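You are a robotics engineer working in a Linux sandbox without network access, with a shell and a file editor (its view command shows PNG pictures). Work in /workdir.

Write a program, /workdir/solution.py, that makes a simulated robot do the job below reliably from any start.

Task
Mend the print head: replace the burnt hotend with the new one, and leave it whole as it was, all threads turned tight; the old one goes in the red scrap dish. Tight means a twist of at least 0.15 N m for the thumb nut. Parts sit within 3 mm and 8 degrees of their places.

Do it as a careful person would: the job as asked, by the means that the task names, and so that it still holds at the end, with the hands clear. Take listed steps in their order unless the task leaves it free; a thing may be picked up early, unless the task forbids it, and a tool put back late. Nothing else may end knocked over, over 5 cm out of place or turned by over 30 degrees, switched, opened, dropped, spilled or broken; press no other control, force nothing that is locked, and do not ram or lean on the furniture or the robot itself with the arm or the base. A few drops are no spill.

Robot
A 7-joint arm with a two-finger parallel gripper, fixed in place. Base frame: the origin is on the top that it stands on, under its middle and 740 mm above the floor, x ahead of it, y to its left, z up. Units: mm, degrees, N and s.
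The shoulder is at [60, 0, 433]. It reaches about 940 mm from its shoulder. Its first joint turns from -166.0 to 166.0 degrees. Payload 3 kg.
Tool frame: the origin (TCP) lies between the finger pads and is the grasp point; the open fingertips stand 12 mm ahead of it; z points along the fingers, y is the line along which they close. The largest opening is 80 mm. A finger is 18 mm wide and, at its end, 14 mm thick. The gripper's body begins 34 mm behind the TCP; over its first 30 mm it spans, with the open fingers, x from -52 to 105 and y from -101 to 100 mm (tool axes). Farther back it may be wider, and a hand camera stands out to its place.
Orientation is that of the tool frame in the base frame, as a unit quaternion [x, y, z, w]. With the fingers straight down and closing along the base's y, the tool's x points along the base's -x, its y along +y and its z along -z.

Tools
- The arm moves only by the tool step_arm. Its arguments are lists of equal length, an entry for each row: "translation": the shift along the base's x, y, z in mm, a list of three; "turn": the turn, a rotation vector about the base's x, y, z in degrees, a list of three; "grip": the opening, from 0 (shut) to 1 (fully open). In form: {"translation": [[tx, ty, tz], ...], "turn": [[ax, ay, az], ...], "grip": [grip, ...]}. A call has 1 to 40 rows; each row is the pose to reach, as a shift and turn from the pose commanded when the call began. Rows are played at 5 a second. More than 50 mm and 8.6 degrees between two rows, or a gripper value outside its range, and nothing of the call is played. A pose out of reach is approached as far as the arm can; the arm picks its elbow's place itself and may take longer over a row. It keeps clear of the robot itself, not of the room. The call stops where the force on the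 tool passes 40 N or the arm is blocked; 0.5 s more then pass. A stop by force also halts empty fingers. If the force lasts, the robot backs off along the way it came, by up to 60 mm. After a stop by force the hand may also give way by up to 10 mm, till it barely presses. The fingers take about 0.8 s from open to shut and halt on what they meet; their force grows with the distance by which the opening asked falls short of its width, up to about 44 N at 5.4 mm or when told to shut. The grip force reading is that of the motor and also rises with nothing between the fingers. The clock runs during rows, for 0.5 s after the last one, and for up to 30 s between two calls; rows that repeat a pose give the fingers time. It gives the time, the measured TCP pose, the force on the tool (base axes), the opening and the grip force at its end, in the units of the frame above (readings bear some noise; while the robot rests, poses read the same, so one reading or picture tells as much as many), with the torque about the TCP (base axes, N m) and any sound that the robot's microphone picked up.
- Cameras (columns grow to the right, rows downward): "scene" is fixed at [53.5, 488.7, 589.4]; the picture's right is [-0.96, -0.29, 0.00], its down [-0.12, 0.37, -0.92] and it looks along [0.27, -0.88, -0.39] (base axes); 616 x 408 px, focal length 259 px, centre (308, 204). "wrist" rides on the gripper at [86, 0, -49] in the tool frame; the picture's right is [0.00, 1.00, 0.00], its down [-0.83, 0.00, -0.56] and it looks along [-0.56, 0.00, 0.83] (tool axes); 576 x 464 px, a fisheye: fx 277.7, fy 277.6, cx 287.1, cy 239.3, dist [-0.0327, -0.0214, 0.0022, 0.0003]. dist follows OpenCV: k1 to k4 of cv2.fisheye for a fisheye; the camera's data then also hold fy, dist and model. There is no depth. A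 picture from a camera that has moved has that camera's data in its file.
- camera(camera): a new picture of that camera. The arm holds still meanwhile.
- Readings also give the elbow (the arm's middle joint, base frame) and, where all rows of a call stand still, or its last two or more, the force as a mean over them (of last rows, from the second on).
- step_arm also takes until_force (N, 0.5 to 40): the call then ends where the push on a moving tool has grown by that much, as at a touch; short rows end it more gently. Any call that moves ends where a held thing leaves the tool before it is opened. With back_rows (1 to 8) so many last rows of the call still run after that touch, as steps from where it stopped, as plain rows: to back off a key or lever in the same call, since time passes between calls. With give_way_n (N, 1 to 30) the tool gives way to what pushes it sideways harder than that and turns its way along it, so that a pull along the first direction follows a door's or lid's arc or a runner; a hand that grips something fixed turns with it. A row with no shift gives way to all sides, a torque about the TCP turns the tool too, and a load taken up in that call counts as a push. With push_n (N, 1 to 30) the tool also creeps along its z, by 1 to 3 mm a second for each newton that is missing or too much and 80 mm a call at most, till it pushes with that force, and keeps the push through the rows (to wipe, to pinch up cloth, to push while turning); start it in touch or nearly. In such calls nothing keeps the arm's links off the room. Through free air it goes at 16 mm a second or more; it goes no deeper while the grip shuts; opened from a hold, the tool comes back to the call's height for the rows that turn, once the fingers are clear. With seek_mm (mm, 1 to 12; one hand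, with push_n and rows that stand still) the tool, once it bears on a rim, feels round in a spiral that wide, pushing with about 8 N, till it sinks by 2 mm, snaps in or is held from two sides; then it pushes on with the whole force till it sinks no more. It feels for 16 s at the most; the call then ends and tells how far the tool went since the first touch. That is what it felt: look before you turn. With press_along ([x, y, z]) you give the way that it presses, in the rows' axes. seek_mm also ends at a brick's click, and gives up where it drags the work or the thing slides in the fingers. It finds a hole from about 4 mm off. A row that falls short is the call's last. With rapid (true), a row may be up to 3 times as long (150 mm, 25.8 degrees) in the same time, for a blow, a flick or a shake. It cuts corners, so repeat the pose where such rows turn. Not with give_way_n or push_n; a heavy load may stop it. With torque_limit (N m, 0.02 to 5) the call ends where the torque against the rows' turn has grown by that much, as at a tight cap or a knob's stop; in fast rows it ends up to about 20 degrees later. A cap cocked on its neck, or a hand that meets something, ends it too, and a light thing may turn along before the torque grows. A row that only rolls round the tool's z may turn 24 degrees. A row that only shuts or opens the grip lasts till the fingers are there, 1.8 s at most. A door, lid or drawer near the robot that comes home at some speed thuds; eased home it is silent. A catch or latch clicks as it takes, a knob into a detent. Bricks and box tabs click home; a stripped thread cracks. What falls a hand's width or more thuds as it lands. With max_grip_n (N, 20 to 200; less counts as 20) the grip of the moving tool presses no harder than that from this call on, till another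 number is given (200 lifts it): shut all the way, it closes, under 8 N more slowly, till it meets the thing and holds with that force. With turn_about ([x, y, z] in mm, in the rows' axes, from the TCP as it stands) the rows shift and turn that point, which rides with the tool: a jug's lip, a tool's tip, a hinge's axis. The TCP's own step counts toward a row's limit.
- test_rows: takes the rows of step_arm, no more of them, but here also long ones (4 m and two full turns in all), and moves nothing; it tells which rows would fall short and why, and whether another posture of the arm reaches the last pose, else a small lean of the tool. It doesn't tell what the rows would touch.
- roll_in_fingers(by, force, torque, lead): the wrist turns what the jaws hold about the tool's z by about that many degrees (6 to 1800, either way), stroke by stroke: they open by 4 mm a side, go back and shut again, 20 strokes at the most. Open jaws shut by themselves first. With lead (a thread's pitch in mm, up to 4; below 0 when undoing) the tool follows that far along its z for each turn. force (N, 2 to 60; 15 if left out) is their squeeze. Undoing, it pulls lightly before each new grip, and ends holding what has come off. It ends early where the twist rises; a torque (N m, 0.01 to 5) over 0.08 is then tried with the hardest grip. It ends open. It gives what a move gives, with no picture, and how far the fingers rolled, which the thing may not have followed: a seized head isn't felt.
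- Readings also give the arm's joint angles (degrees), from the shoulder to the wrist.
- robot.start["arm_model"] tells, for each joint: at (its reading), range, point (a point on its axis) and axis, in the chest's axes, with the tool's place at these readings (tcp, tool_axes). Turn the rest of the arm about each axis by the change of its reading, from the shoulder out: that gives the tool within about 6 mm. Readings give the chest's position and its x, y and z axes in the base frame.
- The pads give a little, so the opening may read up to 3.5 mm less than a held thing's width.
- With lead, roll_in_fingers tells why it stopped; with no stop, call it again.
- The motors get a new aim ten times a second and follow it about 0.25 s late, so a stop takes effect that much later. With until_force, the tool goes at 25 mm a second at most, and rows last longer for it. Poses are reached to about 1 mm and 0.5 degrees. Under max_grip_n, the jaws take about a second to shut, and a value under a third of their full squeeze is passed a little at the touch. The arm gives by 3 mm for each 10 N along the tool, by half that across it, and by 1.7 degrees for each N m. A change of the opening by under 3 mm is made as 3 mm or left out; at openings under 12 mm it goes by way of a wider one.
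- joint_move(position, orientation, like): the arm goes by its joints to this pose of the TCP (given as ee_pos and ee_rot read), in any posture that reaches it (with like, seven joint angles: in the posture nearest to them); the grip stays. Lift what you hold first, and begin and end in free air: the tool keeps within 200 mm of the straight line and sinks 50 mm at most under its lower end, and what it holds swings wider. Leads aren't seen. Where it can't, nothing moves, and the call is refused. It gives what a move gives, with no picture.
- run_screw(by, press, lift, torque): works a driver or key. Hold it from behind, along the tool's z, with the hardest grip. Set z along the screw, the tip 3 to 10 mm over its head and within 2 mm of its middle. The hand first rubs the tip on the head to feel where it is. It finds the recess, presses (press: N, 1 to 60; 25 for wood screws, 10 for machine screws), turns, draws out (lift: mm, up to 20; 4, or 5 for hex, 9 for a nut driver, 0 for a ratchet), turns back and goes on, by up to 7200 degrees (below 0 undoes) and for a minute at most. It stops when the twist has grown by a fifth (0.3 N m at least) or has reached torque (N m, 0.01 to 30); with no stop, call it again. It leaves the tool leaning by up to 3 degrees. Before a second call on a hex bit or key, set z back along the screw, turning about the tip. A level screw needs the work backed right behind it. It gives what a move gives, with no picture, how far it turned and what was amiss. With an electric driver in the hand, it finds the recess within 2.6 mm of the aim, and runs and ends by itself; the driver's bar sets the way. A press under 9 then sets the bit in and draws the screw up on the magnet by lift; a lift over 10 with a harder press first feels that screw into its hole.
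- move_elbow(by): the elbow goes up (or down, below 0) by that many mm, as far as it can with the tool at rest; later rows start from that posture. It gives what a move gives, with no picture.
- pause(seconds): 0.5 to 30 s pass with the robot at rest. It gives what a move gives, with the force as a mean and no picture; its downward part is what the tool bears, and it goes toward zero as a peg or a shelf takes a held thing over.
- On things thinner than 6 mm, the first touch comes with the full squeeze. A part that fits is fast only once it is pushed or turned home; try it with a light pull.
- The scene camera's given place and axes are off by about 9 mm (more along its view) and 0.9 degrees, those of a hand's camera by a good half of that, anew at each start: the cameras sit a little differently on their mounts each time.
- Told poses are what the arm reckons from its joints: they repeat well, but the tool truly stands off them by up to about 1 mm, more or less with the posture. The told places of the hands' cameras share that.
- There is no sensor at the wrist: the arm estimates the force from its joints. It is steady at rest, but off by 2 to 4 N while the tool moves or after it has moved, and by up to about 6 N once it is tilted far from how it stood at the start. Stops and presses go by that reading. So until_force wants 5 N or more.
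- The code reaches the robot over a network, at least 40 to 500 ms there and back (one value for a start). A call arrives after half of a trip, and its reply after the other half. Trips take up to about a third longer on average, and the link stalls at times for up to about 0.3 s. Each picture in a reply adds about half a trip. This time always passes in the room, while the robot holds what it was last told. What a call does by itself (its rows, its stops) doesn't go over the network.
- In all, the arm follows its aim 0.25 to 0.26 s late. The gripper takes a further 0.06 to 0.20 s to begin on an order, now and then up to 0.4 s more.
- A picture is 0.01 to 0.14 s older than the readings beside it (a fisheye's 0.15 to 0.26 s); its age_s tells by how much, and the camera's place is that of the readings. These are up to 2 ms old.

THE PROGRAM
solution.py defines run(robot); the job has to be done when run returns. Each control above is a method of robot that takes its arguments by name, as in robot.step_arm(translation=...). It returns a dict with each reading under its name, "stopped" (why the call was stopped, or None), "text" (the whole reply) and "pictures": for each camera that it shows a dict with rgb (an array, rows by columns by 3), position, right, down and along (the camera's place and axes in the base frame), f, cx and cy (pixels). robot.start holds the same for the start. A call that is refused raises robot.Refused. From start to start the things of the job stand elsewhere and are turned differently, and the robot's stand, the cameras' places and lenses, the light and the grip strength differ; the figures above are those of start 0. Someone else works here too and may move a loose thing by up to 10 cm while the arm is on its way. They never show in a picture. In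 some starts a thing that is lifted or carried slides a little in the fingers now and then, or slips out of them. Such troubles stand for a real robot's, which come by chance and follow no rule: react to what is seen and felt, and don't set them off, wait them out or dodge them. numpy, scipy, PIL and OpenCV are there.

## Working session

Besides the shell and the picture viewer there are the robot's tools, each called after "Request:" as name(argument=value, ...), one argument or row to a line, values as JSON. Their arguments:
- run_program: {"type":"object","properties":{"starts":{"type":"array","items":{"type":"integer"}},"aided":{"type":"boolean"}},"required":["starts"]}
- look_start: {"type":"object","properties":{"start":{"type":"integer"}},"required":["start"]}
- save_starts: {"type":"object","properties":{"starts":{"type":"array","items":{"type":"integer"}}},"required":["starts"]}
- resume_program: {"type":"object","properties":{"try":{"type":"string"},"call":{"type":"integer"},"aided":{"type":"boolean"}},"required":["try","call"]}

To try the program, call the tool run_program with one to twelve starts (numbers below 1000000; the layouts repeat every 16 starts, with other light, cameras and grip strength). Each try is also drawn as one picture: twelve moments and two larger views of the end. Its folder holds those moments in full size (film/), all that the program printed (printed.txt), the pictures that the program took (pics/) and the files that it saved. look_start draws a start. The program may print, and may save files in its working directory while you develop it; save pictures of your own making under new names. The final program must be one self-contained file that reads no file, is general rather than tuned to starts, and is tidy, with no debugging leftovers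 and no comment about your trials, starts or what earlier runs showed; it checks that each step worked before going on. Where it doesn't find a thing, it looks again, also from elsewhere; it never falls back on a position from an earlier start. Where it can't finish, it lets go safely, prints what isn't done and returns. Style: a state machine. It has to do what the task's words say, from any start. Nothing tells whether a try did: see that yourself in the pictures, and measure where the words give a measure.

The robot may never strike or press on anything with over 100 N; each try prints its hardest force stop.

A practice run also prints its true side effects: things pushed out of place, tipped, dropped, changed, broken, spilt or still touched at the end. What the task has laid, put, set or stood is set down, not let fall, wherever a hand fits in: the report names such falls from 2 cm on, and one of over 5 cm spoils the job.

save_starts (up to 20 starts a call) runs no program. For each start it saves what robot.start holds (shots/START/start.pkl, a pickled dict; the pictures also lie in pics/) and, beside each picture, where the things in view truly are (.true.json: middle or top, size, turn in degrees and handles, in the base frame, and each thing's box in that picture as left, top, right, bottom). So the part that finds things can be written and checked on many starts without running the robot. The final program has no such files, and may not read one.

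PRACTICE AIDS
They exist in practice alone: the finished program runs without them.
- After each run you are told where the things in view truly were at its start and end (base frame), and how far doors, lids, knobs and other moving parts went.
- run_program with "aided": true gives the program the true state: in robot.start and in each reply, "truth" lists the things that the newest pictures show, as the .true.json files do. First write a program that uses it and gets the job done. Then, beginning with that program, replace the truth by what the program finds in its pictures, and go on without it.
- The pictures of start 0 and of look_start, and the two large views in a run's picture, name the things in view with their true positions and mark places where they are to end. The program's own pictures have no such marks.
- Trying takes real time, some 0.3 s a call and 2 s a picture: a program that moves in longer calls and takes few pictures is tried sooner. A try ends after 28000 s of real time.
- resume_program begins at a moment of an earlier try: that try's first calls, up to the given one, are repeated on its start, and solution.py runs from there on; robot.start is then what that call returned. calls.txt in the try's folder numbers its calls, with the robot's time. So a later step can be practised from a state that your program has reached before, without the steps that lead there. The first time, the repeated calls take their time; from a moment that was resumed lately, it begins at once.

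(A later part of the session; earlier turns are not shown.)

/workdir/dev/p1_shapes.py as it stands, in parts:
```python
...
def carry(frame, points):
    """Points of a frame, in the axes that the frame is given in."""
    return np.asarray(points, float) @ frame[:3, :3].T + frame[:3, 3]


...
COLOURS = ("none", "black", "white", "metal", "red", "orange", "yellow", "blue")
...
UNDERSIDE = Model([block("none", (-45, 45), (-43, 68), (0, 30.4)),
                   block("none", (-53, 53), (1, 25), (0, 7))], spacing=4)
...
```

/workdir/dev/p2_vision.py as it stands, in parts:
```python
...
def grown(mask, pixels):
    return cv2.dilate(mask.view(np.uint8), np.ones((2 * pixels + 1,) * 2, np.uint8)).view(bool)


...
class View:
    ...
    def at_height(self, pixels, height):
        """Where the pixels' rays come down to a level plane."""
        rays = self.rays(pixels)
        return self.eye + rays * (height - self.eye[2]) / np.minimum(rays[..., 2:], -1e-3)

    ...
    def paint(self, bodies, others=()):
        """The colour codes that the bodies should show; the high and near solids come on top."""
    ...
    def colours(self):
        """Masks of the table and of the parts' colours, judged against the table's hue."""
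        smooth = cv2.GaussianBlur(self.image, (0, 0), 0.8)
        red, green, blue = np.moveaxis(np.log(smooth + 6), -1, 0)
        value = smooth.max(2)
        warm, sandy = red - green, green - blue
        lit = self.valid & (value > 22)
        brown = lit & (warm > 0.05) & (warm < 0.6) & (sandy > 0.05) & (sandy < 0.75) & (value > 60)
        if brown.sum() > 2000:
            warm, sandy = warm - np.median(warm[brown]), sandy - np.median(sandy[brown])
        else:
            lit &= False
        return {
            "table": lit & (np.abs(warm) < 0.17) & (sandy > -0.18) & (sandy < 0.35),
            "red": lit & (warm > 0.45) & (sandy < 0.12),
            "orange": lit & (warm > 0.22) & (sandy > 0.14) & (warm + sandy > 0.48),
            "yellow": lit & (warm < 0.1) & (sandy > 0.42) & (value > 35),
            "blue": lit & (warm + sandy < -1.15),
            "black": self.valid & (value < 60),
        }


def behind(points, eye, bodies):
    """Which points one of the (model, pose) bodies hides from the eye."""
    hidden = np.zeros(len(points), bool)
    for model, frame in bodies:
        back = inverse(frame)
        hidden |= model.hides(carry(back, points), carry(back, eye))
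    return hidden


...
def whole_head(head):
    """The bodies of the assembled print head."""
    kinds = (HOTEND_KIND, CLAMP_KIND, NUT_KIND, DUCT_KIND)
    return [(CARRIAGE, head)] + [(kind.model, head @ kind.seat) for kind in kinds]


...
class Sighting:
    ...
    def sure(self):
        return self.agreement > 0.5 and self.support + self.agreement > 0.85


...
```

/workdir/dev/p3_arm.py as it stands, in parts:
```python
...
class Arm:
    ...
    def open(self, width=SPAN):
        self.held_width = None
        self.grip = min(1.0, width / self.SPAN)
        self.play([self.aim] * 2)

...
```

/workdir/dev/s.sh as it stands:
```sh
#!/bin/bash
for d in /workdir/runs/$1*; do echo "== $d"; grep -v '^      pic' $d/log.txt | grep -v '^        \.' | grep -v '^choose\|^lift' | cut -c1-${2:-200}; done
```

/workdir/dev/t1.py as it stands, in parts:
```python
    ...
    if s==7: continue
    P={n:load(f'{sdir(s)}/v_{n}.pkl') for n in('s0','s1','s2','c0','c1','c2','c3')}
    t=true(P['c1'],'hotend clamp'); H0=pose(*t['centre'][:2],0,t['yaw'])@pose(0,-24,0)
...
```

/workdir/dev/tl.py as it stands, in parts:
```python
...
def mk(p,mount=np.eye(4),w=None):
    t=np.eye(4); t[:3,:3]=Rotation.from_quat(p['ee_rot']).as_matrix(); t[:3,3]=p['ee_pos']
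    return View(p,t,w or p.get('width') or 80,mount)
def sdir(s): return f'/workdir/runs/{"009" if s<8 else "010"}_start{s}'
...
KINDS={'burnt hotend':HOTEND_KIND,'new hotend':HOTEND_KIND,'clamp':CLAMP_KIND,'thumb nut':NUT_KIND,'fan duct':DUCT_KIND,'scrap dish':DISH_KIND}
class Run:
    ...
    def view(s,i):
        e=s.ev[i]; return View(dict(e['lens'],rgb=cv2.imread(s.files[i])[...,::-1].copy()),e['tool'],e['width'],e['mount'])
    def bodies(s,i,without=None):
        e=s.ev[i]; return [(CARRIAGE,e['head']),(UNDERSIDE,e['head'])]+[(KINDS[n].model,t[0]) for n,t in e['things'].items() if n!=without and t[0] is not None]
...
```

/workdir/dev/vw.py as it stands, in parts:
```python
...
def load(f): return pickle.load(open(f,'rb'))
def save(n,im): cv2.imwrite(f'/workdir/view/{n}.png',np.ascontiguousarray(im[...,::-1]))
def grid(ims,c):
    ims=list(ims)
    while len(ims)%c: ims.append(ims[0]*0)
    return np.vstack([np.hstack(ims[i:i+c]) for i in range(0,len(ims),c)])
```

```bash
cd /workdir/dev; ./s.sh 026_start2 170; ./s.sh 026_start4 170 | tail -32
```

```text
== /workdir/runs/026_start2
find_head  call 0 t 0.0
measure_head  call 4 t 3.5
    head [550.37 295.02  -0.    -0.    -0.     0.4 ] mount [ 5.94  0.94 -5.33 -0.9  -0.11 -0.21] [0.62 0.66 0.59 0.69 0.42]
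survey  call 19 t 22.0
    sight scrap dish [214.37 -82.22  -0.16   0.     0.01  22.13] 0.55 0.95 
    sight new hotend [-272.09   33.44    0.02    0.     -0.    145.9 ] 0.29 0.54 UNSURE
    sight new hotend [-272.68   32.66   -0.01    0.     -0.    145.95] 0.31 0.61 
take_off fan duct call 19 t 22.0
    seat fan duct [ 0.01 -0.14 -0.59  0.03  0.07 -0.03] 0.63 0.72 
    gripped fan duct [-0.51  0.01 -0.7  -0.16  0.   -0.23] 40.7 [0.2 0.3 0.9]
park fan duct call 28 t 40.9
    firm [ 0.35  0.19 -0.22  0.21 -0.05  0.01] 0.65 0.84 slid [ 0.39  0.59 -0.03  0.96 -0.11  0.02] 0.67 0.83
    held fan duct [ 0.35  0.19 -0.22  0.21 -0.05  0.01] vs usual [ 0.35  0.19 -0.22  0.21 -0.05  0.01] 0.65 0.84 
    down [   1.29 -119.84   -0.72    0.21   -0.08  -14.93]
take_off thumb nut call 34 t 51.5
    seat thumb nut [ 0.22 -0.38  0.22  0.16 -0.02 -0.04] 0.73 0.85 
    gripped thumb nut [ -0.28  -1.     8.9   -0.12   0.12 166.69] 23.0 [-0.5  0.7 -1.2]
park thumb nut call 54 t 254.7
    firm [ 0.16 -0.01  0.36  0.12 -0.03 14.99] 0.65 0.84 slid [-0.01 -0.77  1.48  1.36 -0.23 15.55] 0.75 0.86
    held thumb nut [-0.01 -0.77  1.48  1.36 -0.23 15.55] vs usual [-0.01 -0.77 -4.02  1.36 -0.23 15.55] 0.75 0.86 
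    down [  79.78 -121.29    0.38    1.2    -0.58  -29.46]
take_off clamp call 61 t 270.4
    seat clamp [ 0.3   0.02 -0.49  0.    0.28  0.04] 0.78 0.61 
    gripped clamp [-0.01  0.11 -0.3  -0.23  0.   -0.17] 15.4 [-0.5  0.8 -0.4]
park clamp call 70 t 283.5
    firm [ 0.3   0.39 -0.18  0.09  0.2   0.14] 0.77 0.95 slid [ 0.29  0.43 -0.25  0.46  0.35  0.15] 0.79 0.95
    held clamp [ 0.3   0.39 -0.18  0.09  0.2   0.14] vs usual [ 0.3   0.39 -0.18  0.09  0.2   0.14] 0.77 0.95 
    down [   0.66 -199.45   -0.79    0.18    0.44   15.37]
take_off burnt hotend call 76 t 294.2
    gripped burnt hotend [-0.05  0.14 -0.41  0.24 -0.4  -0.23] 20.7 [-0.2  0.8  0.6]
discard burnt hotend call 84 t 308.4
    sight scrap dish [215.45 -83.07  -0.3   -0.     0.    22.27] 0.37 0.89 
    sight scrap dish [214.22 -86.02   0.28   0.01  -0.    22.44] 0.42 0.91 
    down [215.68 -84.4    4.09   0.08  -0.08 -30.29]
pick_up new hotend call 92 t 321.8
    sight new hotend [-273.34   34.04   -0.16    0.     -0.    144.97] 0.7 0.84 
    sight new hotend [-273.85   33.22   -0.13    0.     -0.01  144.69] 0.75 0.89 
    gripped new hotend [ 0.01 -0.04  0.   -0.04  0.41 -0.  ] 20.7 [-0.2  1.7 -0.8]
insert new hotend call 106 t 345.6
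TROUBLE <run_path>.Trouble: it has to be taken anew
recover new hotend call 106 t 345.6
park new hotend call 108 t 348.6
    firm [ 0.45 -0.01 -0.38 -0.06 -0.01  0.21] 0.29 0.58 slid [ 0.34 -1.03 -1.04 -0.67 -0.12  0.23] 0.32 0.58
    held new hotend [ 0.45 -0.01 -0.38 -0.06 -0.01  0.21] vs usual [  -0.33    5.92   -1.93    0.39    0.1  -179.63] 0.29 0.58 
    down [-198.77 -119.75   -0.74   -0.04    0.34   75.5 ]
pick_up new hotend call 114 t 360.0
    sight new hotend [-198.34 -119.21   -0.12    0.      0.     75.72] 0.7 0.91 
    sight new hotend [-198.16 -119.73   -0.27   -0.     -0.     75.05] 0.65 0.68 
    gripped new hotend [-0.01  0.08 -0.01  0.18  0.37  0.  ] 20.7 [-0.6  1.4 -0.9]
insert new hotend call 127 t 384.0
    firm [ 0.02  2.75  0.48 -0.01 -0.03 -0.18] 0.52 0.63 slid [ 0.07  1.08  0.42  0.05 -0.14 -0.2 ] 0.63 0.58
    held new hotend [ 0.02  2.75  0.48 -0.01 -0.03 -0.18] vs usual [ 0.25  2.75  0.31 -0.16  0.18 -0.03] 0.52 0.63 
    walls [ 0.56 -0.74  0.66] [ 0.17  0.58  5.91 -0.32 -0.14  0.06]
    walls [-0.23 -1.63 -0.13] [-0.02  2.78  3.01 -0.32 -0.14 -0.1 ]
    seated new hotend [-0.43  1.38  0.01 -0.32 -0.14 -0.02] from goal [-0.43  1.38  0.01 -0.32 -0.14 -0.02] [-1.5 -0.8  3.2]
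verify new hotend call 151 t 422.3
    checked new hotend [ 0.22 -0.55  1.75  0.03 -3.46  1.16] 0.54 0.87 
pick_up clamp call 160 t 432.2
    sight clamp [   0.16 -199.69   -0.3     0.     -0.     15.24] 0.61 0.88 
    sight clamp [   0.38 -199.72   -0.26    0.     -0.     15.39] 0.8 0.9 
    gripped clamp [ 0.    0.   -0.    0.    0.    0.47] 15.4 [-1.1  0.9  0.3]
insert clamp call 172 t 450.9
    firm [-0.17  0.51 -0.22  0.    0.04 -0.17] 0.63 0.91 slid [ 0.11  0.46 -0.16 -0.16  0.84 -0.24] 0.74 0.92
    held clamp [ 0.11  0.46 -0.16 -0.16  0.84 -0.24] vs usual [ 0.26  0.11 -0.71 -0.16  0.83  0.03] 0.74 0.92 
    tried [ 0.3   0.02 -0.49  0.04] -> [ 0.26 -0.17 10.6  -0.02] [ 0.4  0.1 -0.6]
    tried [ 0.22 -0.26 -0.49  0.04] -> [ 0.35 -0.41  1.69 -0.02] [-1.   0.1 -0.5]
    seated clamp [ 0.68 -0.08 -0.21 -0.04  0.72 -0.02] from goal [ 0.38 -0.1   0.28 -0.05  0.44 -0.06] [-0.3  0.7  0.4]
verify clamp call 186 t 470.8
    checked clamp [ 0.69  0.33 -0.63  1.76 -0.66 -0.22] 0.77 0.85 
pick_up thumb nut call 195 t 482.6
    sight thumb nut [  80.43 -120.13   -0.17    0.     -0.     14.  ] 0.81 0.88 
    sight thumb nut [  56.19 -181.56   -0.59    0.01   -0.01   14.92] 0.72 0.88 
    sight thumb nut [  44.52 -209.55   -1.      0.02   -0.01   13.22] 0.83 0.89 
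    sight thumb nut [  44.54 -209.56   -0.05    0.01   -0.     12.62] 0.77 0.91 
    gripped thumb nut [ 0.   0.   0.1  0.   0.  -0. ] 23.5 [-0.8  0.6  0.7]
insert thumb nut call 216 t 512.6
    firm [ 0.1  -0.7  -0.13  0.32  0.04  0.02] 0.65 0.87 slid [ 0.07 -0.57  0.11  1.53  0.07  0.08] 0.73 0.87
    held thumb nut [ 0.1  -0.7  -0.13  0.32  0.04  0.02] vs usual [ 0.4  -0.36 -0.17  0.32 -0.22  0.13] 0.65 0.87 
    tried [ 0.22 -0.38  0.22 -0.04] -> [ 0.05 -0.6   5.12 -0.1 ] [0.3 1.2 0.6]
    pull 0.0 [-2.6 -1.5 -6.7]
    seated thumb nut [  -0.55   -0.37    4.93    0.16    0.12 -119.58] from goal [  -0.77    0.03    4.71    0.04   -0.03 -119.55] [-3.3 -1.3 -1. ]
tighten thumb nut call 228 t 531.5
verify thumb nut call 249 t 703.7
    checked thumb nut [ 0.06 -0.26  0.55  0.79 -0.88 -7.58] 0.79 0.85 
pick_up fan duct call 258 t 715.1
    sight fan duct [   1.72 -119.76   -0.24   -0.     -0.    -14.64] 0.53 0.66 
    sight fan duct [   0.93 -120.15   -0.36    0.     -0.01  165.33] 0.68 0.72 
    gripped fan duct [ 0.07  0.12  0.1  -0.   -0.   -0.  ] 40.9 [-0.4  0.2  0.9]
insert fan duct call 271 t 735.7
    firm [ 0.55  0.16 -0.6   0.32 -0.02 -0.04] 0.6 0.73 slid [ 0.58  0.58 -0.47  1.04 -0.07 -0.1 ] 0.62 0.73
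    held fan duct [ 0.55  0.16 -0.6   0.32 -0.02 -0.04] vs usual [ 0.78 -0.01 -0.55  0.2  -0.36 -0.03] 0.6 0.73 
    tried [ 0.01 -0.14 -0.59 -0.03] -> [ 0.78  0.13  0.35 -0.02] [-0.6  0.2  2.2]
    press -1.0 -0.06 [-7.  -1.7 14.3]
    pull 0.1 [ 1.   3.3 -7.8]
    press -1.0 -0.06 [-9.2 -3.  16.6]
    seated fan duct [ 0.08  0.04 -0.65  0.12  0.04 -0.02] from goal [ 0.07  0.18 -0.06  0.09 -0.02  0.02] [-2.1  1.4 -0.6]
verify fan duct call 282 t 753.9
    checked fan duct [-0.15 -0.26 -0.77 -0.18  0.9   0.25] 0.67 0.78 
inspect  call 291 t 763.3
    firm [ 0.13 -0.17 -1.26  0.02  0.21 -0.32] 0.88 0.93 slid [ 0.39 -0.16 -1.46  0.09  0.17 -0.33] 0.9 0.93
    held clamp [ 0.13 -0.17 -1.26  0.02  0.21 -0.32] vs usual [ 0.13 -0.17 -1.26  0.02  0.21 -0.32] 0.88 0.93 
    down [  80.87 -160.08   -0.97    0.06    0.06   14.51]
take_off burnt hotend call 76 t 290.3
    gripped burnt hotend [ 0.44 -0.06 -0.11  0.2  -0.17  0.21] 20.8 [ 0.9 -1.8  0.7]
discard burnt hotend call 84 t 304.4
    sight scrap dish [163.45 -24.77   0.17   0.01   0.    11.22] 0.45 0.95 
    sight scrap dish [162.95 -24.61  -0.31   0.    -0.    11.42] 0.4 0.93 
    down [164.55 -23.72   7.92   9.7   -2.53 -29.69]
pick_up new hotend call 92 t 318.7
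    sight new hotend [  16.14   86.6    -0.15    0.      0.   -110.93] 0.67 0.84 
TROUBLE <run_path>.Trouble: the fingers have no room to take it
recover new hotend call 96 t 324.0
pick_up new hotend call 98 t 327.9
    sight new hotend [  16.75   86.25   -0.27    0.      0.01 -110.62] 0.56 0.87 
TROUBLE <run_path>.Trouble: the fingers have no room to take it
recover new hotend call 103 t 336.2
pick_up new hotend call 105 t 340.1
    sight new hotend [  16.     86.06   -0.28    0.      0.01 -110.62] 0.54 0.86 
TROUBLE <run_path>.Trouble: the fingers have no room to take it
recover new hotend call 108 t 342.1
pick_up new hotend call 110 t 346.0
    sight new hotend [  16.03   85.81   -0.28    0.      0.01 -110.81] 0.55 0.87 
TROUBLE <run_path>.Trouble: the fingers have no room to take it
recover new hotend call 113 t 347.9
pick_up new hotend call 115 t 351.7
    sight new hotend [  16.49   86.49   -0.08    0.      0.   -110.75] 0.45 0.82 
TROUBLE <run_path>.Trouble: the fingers have no room to take it
recover new hotend call 120 t 359.2
pick_up new hotend call 122 t 362.9
    sight new hotend [  17.04   86.52   -0.25    0.      0.01 -110.71] 0.57 0.87 
TROUBLE <run_path>.Trouble: the fingers have no room to take it
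```

```bash
cd /workdir/dev; cat > g.py <<'E'
from tl import *
r=Run('026_start1')
ims=[]
for i in (9,11,22,23):
    e=r.ev[i]; v=r.view(i); print(i,e['state'],e['part'],v.brightness)
    ims.append(v.lens['rgb'])
for i in (9,11,22,23):
    v=r.view(i); m=np.zeros(v.shape+(3,),np.uint8)
    for k,c in dict(table=(120,90,60),black=(50,50,50),red=(255,0,0),orange=(255,150,0),yellow=(255,255,0),blue=(0,0,255)).items(): m[v.colours[k]]=c
    ims.append(m)
save('a',grid(ims,4))
E
python g.py
```

```text
9 park thumb nut 138.0
11 park clamp 137.0
22 insert clamp 142.0
23 park clamp 167.0
```

View /workdir/view/a.png

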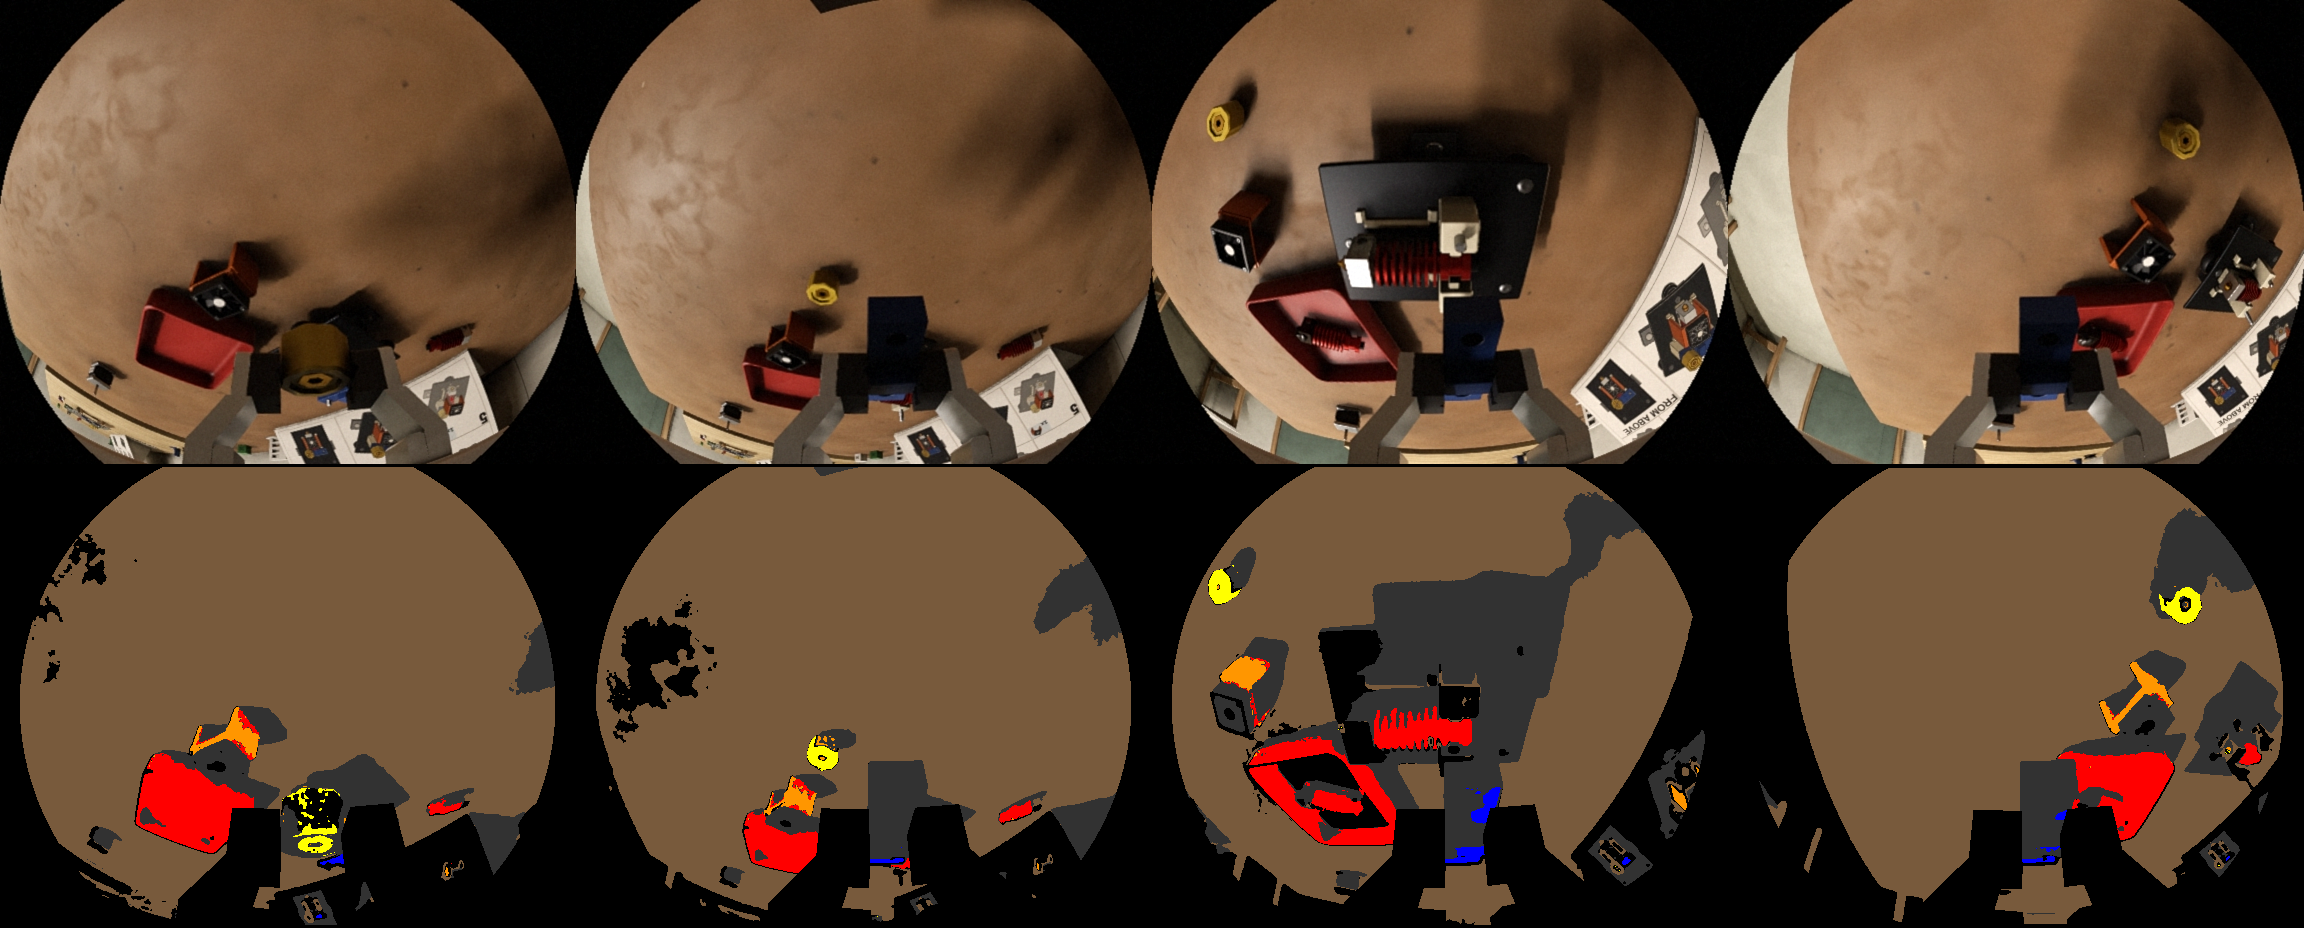

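```bash
cd /workdir/dev; cat > cs.py <<'E'
from tl import *
import collections
D=collections.defaultdict(list)
def add(v,bodies,tag):
    p=v.paint(bodies); sm=cv2.GaussianBlur(v.image,(0,0),1.2)
    t=v.colours['table']&(p==0)
    ref=np.median(sm[t&(sm.max(2)>60)],0)
    for c in ('red','orange','yellow','blue','black'):
        m=~grown(~((p==COLOURS.index(c))&v.valid),2)
        if m.sum(): 
            x=sm[m]; x=x[np.random.permutation(len(x))[:300]]; D[c].append(np.c_[x,np.tile(ref,(len(x),1)),np.full(len(x),tag)])
    m=~grown(p>0,10)&v.valid&(np.linalg.norm((v.at_height(np.dstack(np.meshgrid(np.arange(576),np.arange(464))),0)-carry(bodies[0][1],(0,-60,0)))[...,:2],axis=2)<130)
    x=sm[m]; 
    if len(x):
        x=x[np.argsort(x.max(1))]; x=np.vstack([x[:len(x)//10][np.random.permutation(len(x)//10)[:150]],x[np.random.permutation(len(x))[:150]]]); D['table'].append(np.c_[x,np.tile(ref,(len(x),1)),np.full(len(x),tag)])
for tag,n in enumerate(sys.argv[1:]):
    r=Run(n)
    for i,e in enumerate(r.ev):
        if e['state'] in('find_head','measure_head','pick_up','discard'): continue
        v=r.view(i); B=[b for b in r.bodies(i,e['part'] if e['hold'] is not None and e['state']!='take_off' else None) if b[0] is not UNDERSIDE]
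        if e['hold'] is not None and e['state']!='take_off': B.append((KINDS[e['part']].model,v.tool@e['hold']))
        add(v,B,tag)
cal=load('cal.pkl')
for s in cal:
    H,M=cal[s]
    for n in('c1','c2','c3'): add(mk(load(f'{sdir(s)}/v_{n}.pkl'),M),whole_head(H),100+s)
D={k:np.vstack(v) for k,v in D.items()}; pickle.dump(D,open('cs.pkl','wb'))
E
python cs.py 025 026_start0 026_start1 026_start2 026_start4
cat > cs2.py <<'E'
from tl import *
D=load('cs.pkl'); off=float(sys.argv[1]); ims=[]
col=dict(table=(160,120,90),black=(130,130,130),red=(255,0,0),orange=(255,150,0),yellow=(255,255,0),blue=(60,60,255))
for lo,hi in((0,12),(12,22),(22,35),(35,60),(60,120),(120,999)):
    im=np.zeros((600,600,3),np.uint8)
    P=[]
    for k,c in col.items():
        x=D[k]; x=x[(x[:,:3].max(1)>=lo)&(x[:,:3].max(1)<hi)]; x=x[np.random.permutation(len(x))[:2500]]
        l=np.log(x[:,:3]+off)-np.log(x[:,3:6]+off); P+=[(a,b,c) for a,b in zip(l[:,0]-l[:,1],l[:,1]-l[:,2])]
    for i in np.random.permutation(len(P)):
        a,b,c=P[i]; cv2.circle(im,(int(300+a*150),int(300-b*150)),1,c,-1)
    for t in np.arange(-2,2.1,.5): cv2.line(im,(int(300+t*150),295),(int(300+t*150),305),(255,255,255)); cv2.line(im,(295,int(300+t*150)),(305,int(300+t*150)),(255,255,255))
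    cv2.putText(im,f'{lo}-{hi}',(10,30),0,1,(255,255,255)); ims.append(im)
save('a',grid(ims,3))
E
python cs2.py 3
```

```text
(no output)
```

View /workdir/view/a.png

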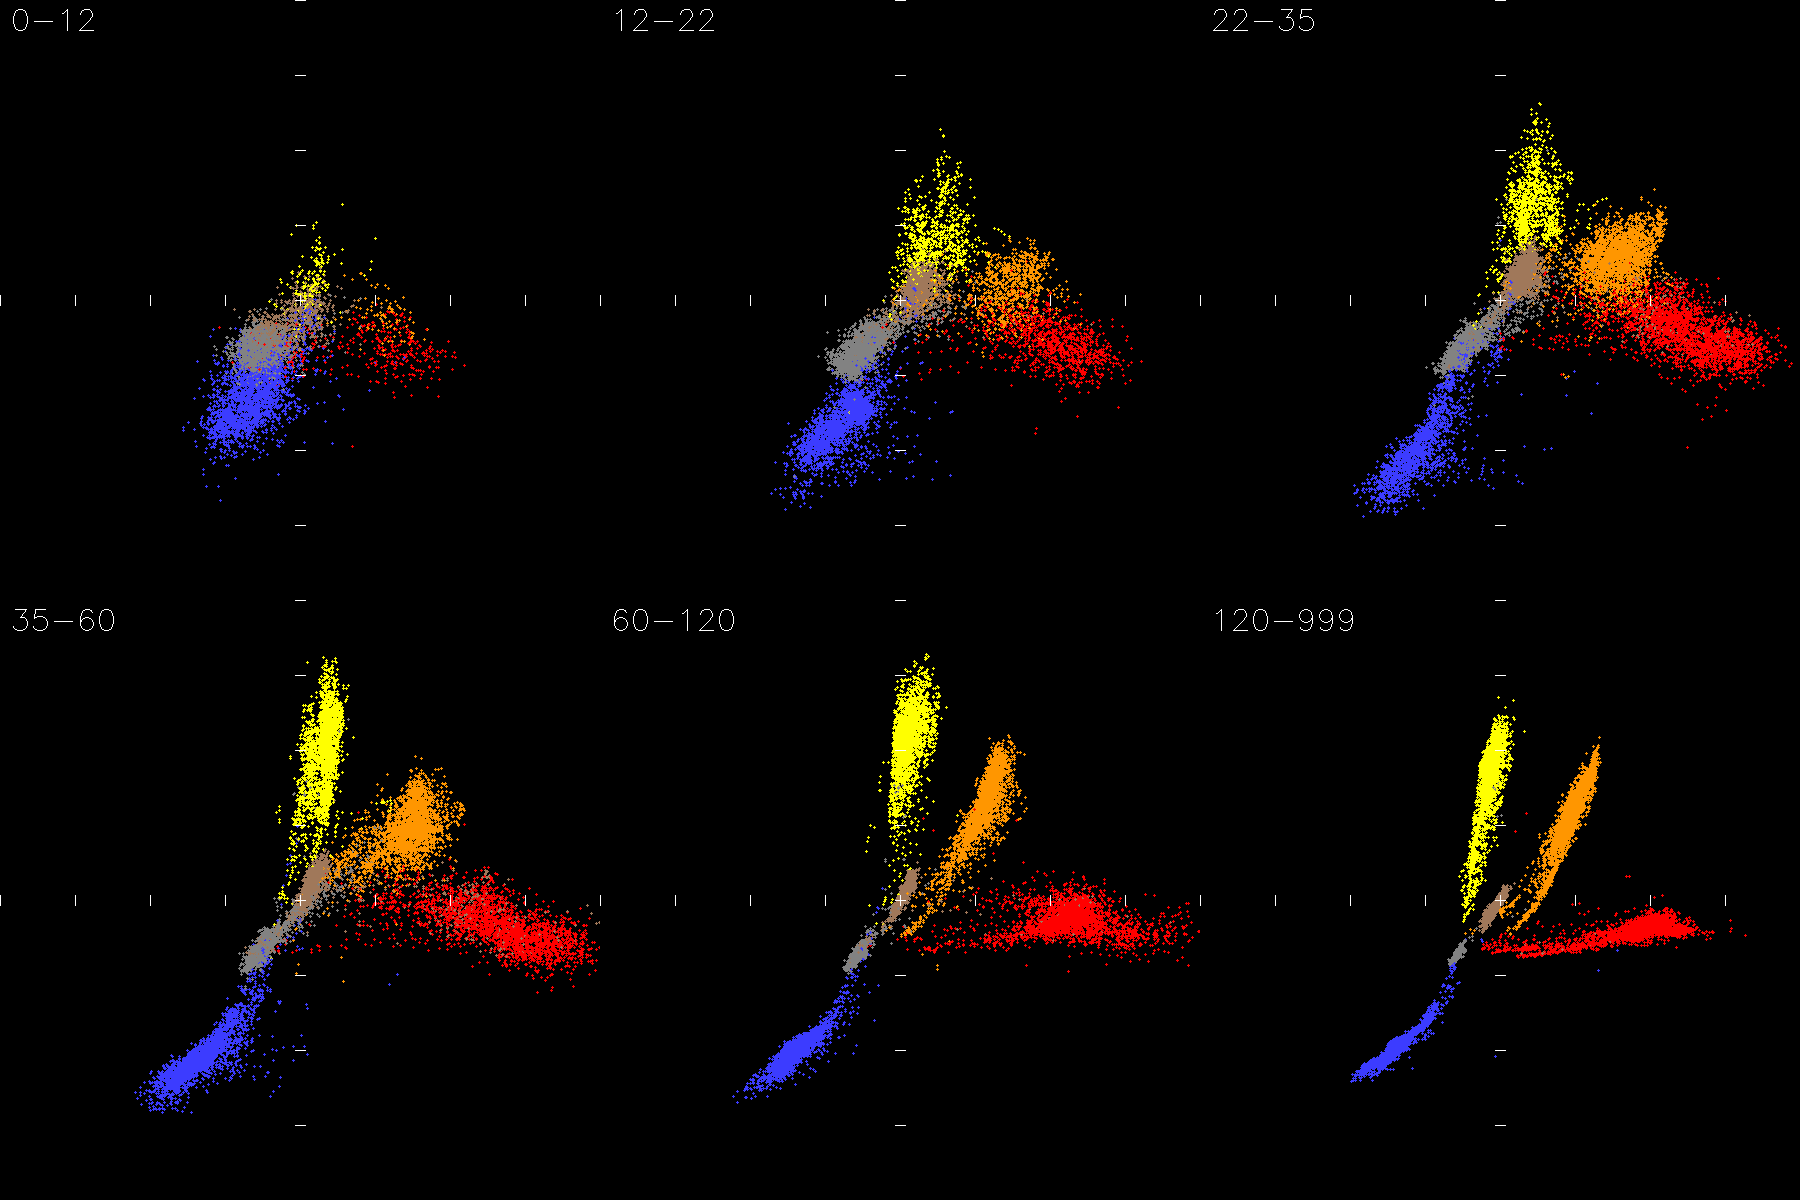

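```bash
cd /workdir/dev; python - <<'E'
s=open('p2_vision.py').read()
a=s.index('        smooth = cv2.GaussianBlur(self.image, (0, 0), 0.8)'); b=s.index('def behind(')
s=s[:a]+'''        logs = cv2.GaussianBlur(np.log(self.image + 3), (0, 0), 1.0)
        red, green, blue = np.moveaxis(logs, -1, 0)
        value = np.exp(logs.max(2))
        warm, sandy = red - green, green - blue
        lit = self.valid & (value > 11)
        brown = lit & (warm > 0.05) & (warm < 0.6) & (sandy > 0.05) & (sandy < 0.75) & (value > 60)
        if brown.sum() > 2000:
            warm, sandy = warm - np.median(warm[brown]), sandy - np.median(sandy[brown])
        else:
            lit &= False
        warm -= np.minimum(5 / value, 0.16)     # in the shade, the light comes off the table
        redness, deep = warm - 0.3 * sandy, sandy < 0.18 - 5 / value
        return {
            "table": lit & (np.abs(redness) < 0.14) & (warm + sandy > -0.46) & (sandy < 0.37),
            "red": lit & (warm > 0.42) & deep,
            "orange": lit & (redness > 0.15) & (warm + sandy > 0.4) & ~deep,
            "yellow": lit & (redness < 0.05) & (sandy > 0.42),
            "blue": lit & (warm < -0.2) & (sandy < -0.58),
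            "black": self.valid & (value < 63),
        }


'''+s[b:]
s=s.replace('''        return self.agreement > 0.5 and self.support + self.agreement > 0.85''','''        return self.support + self.agreement > 0.85 and (self.agreement > 0.5 or self.support > 0.6)''')
open('p2_vision.py','w').write(s)
E
cat > g.py <<'E'
from tl import *
ims=[]
V=[Run('026_start1').view(i) for i in (9,11,22,23)]+[Run('026_start0').view(i) for i in (5,13,16,22)]
for v in V:
    m=np.zeros(v.shape+(3,),np.uint8)
    for k,c in dict(black=(50,50,50),table=(120,90,60),red=(255,0,0),orange=(255,150,0),yellow=(255,255,0),blue=(0,0,255)).items(): m[v.colours[k]]=c
    ims.append(m)
save('a',grid(ims+[v.lens['rgb'] for v in V[4:]],4))
E
python g.py; cp cal.pkl cal_old.pkl; python t1.py
```

```text
0 [2. 2. 0.] [-4.  1.  0.] [-2. -1.  0.] head [ 0.15 -0.74  0.07] mount [-3.39 -2.62 -0.28 -0.75 -0.08 -0.84] sup [0.6  0.62 0.63 0.54 0.57] 0.6 2.1
    s2 dish [-2.34  2.71  0.94] 0.45 0.92 hot [ 0.37 -0.08 -0.04  0.   -0.    0.73] 0.45 0.6 1.5
    c0 dish [0.24 2.17 0.58] 0.42 0.96 hot [ 0.03 -0.33 -0.07  0.   -0.    0.21] 0.55 0.75 1.2
1 [ 2. 13.  3.] [5. 5. 3.] [-8.  7. -3.] head [0.01 0.37 0.28] mount [-9.93 -6.33 10.45 -0.91  0.36  0.11] sup [0.65 0.69 0.66 0.57 0.58] 0.5 1.7
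    s2 dish [0.18 2.43 0.56] 0.39 0.93 hot [-0.18 -1.54  0.   -0.    0.    0.1 ] 0.45 0.76 1.6
    c0 dish [0.51 1.44 0.82] 0.41 0.73 hot [-0.01 -1.47  0.02 -0.   -0.    0.65] 0.42 0.83 1.7
2 [-3. -7.  0.] [-4. -5.  0.] [ 6. -5.  0.] head [0.31 0.92 0.46] mount [ 6.    1.   -5.29 -0.9  -0.12 -0.26] sup [0.64 0.66 0.65 0.58 0.44] 0.7 1.8
    s2 dish [2.32 4.25 0.64] 0.55 0.96 hot [ -8.17  -0.53  -0.01   0.    -0.   -11.77] 0.29 0.54 1.4
    c0 dish [1.72 3.5  0.61] 0.48 0.97 hot [-1.78 -0.22 -0.02 -0.    0.    1.32] 0.33 0.66 1.4
3 [  3. -16.   3.] [ 5. -9. -3.] [ 9. -2. -3.] head [-0.9  -0.02  0.05] mount [ 6.21  3.67 -4.2  -0.07  0.96  0.17] sup [0.7  0.73 0.74 0.63 0.59] 0.7 2.2
    s2 dish [-1.56  1.77 -0.31] 0.38 0.91 hot [ 0.31 -1.08 -0.    0.   -0.    0.49] 0.56 0.78 1.3
    c0 dish [-2.39  1.13 -0.16] 0.36 0.9 hot [ 0.66 -0.98 -0.12 -0.    0.    0.74] 0.78 0.8 1.5
4 [10.  2.  3.] [16. -2. -3.] [ 4.  4. -3.] head [ 0.77 -0.35  0.12] mount [-0.07 -1.98 10.02 -0.33  0.43  0.29] sup [0.71 0.7  0.73 0.55 0.56] 0.7 1.6
    s2 dish [-0.47  1.11  0.23] 0.42 0.96 0.4
    c0 dish [ 1.74  1.19 -0.  ] 0.27 0.97 0.4
5 [6. 1. 3.] [ 4.  2. -3.] [-0.  4. -3.] head [-0.33  0.42 -0.02] mount [-2.62 -0.09 -0.86  0.1   0.48 -0.05] sup [0.72 0.72 0.76 0.58 0.61] 0.6 1.8
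    s2 dish [-2.3   2.68  0.26] 0.44 0.94 hot [-0.11 -1.97  0.    0.   -0.   -0.08] 0.57 0.74 1.4
    c0 dish [-2.71  2.99  0.07] 0.4 0.94 hot [-0.11 -1.38 -0.01 -0.   -0.   -0.2 ] 0.7 0.79 1.3
6 [ 6. -6.  3.] [ 7. -1. -3.] [ 7.  2. -3.] head [0.11 0.49 0.11] mount [ 8.1  -1.99 -5.53 -0.56 -0.22  0.03] sup [0.54 0.57 0.59 0.52 0.55] 0.5 1.8
    s2 dish [-0.77  3.61  0.71] 0.32 0.93 hot [ 0.63 -0.97 -0.03  0.   -0.    0.49] 0.43 0.59 1.5
    c0 dish [-0.09  2.47 -0.11] 0.32 0.93 hot [ 0.31 -0.47 -0.07 -0.   -0.    0.68] 0.58 0.63 1.3
8 [2. 3. 0.] [ 1. -1.  0.] [ 0. -1.  0.] head [-0.27 -0.47  0.15] mount [-1.01  0.56  4.65 -0.19 -0.1  -0.41] sup [0.69 0.71 0.72 0.58 0.6 ] 0.7 1.7
    s2 dish [ 0.41  2.96 -0.1 ] 0.43 0.95 hot [ 0.57  0.25  0.    0.   -0.   -0.21] 0.58 0.74 1.6
    c0 dish [-0.26 -0.65 -0.23] 0.42 0.97 hot [ 0.74 -0.09 -0.1  -0.   -0.    0.06] 0.7 0.75 1.7
9 [3. 3. 0.] [4. 3. 0.] [0. 4. 0.] head [-0.22  0.22  0.07] mount [-4.57 -3.68 -0.49 -0.41  0.73  0.22] sup [0.59 0.62 0.64 0.53 0.53] 0.6 1.9
    s2 dish [  -2.72    2.76 -179.66] 0.34 0.91 hot [ 0.9   0.98 -0.02 -0.   -0.    1.73] 0.46 0.51 1.3
    c0 dish [-2.52  0.66 -0.35] 0.38 0.92 hot [ 0.39  0.66 -0.03 -0.   -0.    1.11] 0.5 0.51 1.4
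10 [4. 6. 3.] [ 4.  4. -3.] [-3.  6. -3.] head [ 0.28 -1.38 -0.05] mount [-3.48 -3.36  2.64 -0.05 -0.09  0.13] sup [0.65 0.69 0.71 0.53 0.57] 0.9 1.9
    s2 dish [-1.54  1.67  0.16] 0.39 0.96 hot [ 0.31  0.99 -0.03 -0.   -0.   -0.43] 0.46 0.66 1.4
    c0 dish [-1.55 -0.32  0.05] 0.26 0.95 hot [-0.41  0.14 -0.02  0.   -0.   -0.89] 0.57 0.75 1.4
11 [5. 3. 3.] [ 2.  3. -3.] [-1.  4. -3.] head [ 1.08 -0.12 -0.06] mount [-2.3  -1.79  1.46 -0.3   0.15  0.06] sup [0.69 0.74 0.73 0.61 0.61] 0.9 2.0
    s2 dish [-0.92  1.83  0.33] 0.51 0.95 hot [ 0.22  1.22  0.01 -0.    0.    0.45] 0.58 0.64 1.4
    c0 dish [-0.69  1.25  0.35] 0.36 0.95 hot [ 0.4   1.1  -0.04 -0.    0.    0.82] 0.74 0.77 1.4
12 [9. 9. 3.] [10.  6. -3.] [-1. 10. -3.] head [ 0.81 -0.1   0.03] mount [-0.94 -6.22  6.42 -0.26 -0.18  0.55] sup [0.71 0.72 0.71 0.57 0.56] 0.9 1.8
    s2 dish [0.   1.79 0.05] 0.42 0.93 hot [ 0.07 -1.3  -0.    0.   -0.    0.66] 0.56 0.61 1.5
    c0 dish [ 0.01  1.66 -0.08] 0.44 0.94 hot [-0.32 -1.14 -0.12  0.   -0.    0.67] 0.74 0.75 1.4
13 [ 5. 12.  3.] [ 2.  2. -3.] [-5.  4. -3.] head [-1.65  0.61 -0.  ] mount [-4.41  0.55 10.04 -0.03  0.02 -0.09] sup [0.69 0.72 0.73 0.58 0.6 ] 0.5 1.7
    s2 dish [-0.47  3.2   0.97] 0.37 0.98 hot [ 0.86 -2.66  0.01 -0.    0.    0.11] 0.5 0.79 1.3
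    c0 dish [-0.62  2.26  1.04] 0.33 0.97 hot [ 1.2  -1.56  0.04 -0.   -0.   -0.05] 0.53 0.84 1.3
14 [8. 6. 0.] [12.  6.  0.] [1. 9. 0.] head [ 0.34 -0.68 -0.14] mount [-3.07 -3.78 -0.22  0.45  0.53  0.62] sup [0.7  0.72 0.72 0.55 0.57] 0.8 1.6
    s2 dish [ -1.11   1.29 179.95] 0.34 0.93 hot [-1.4   0.64  0.01 -0.    0.   -0.84] 0.53 0.78 1.2
    c0 dish [ -1.18   1.05 179.78] 0.38 0.93 hot [-1.26  0.22  0.01 -0.    0.   -0.56] 0.56 0.8 1.2
15 [ 8.  2. -3.] [10. -1. -3.] [ 3.  6. -3.] head [ 0.18 -0.23 -0.05] mount [ 1.5  -2.66  3.5  -0.06  0.24 -0.01] sup [0.67 0.72 0.75 0.55 0.55] 0.7 1.5
    s2 dish [-1.8   0.7   0.77] 0.42 0.93 hot [ 0.22 -0.77 -0.01  0.   -0.   -0.31] 0.49 0.72 1.4
    c0 dish [-0.99  0.12  0.33] 0.48 0.94 hot [ 1.03 -0.6  -0.03 -0.   -0.    0.03] 0.64 0.76 1.4
```

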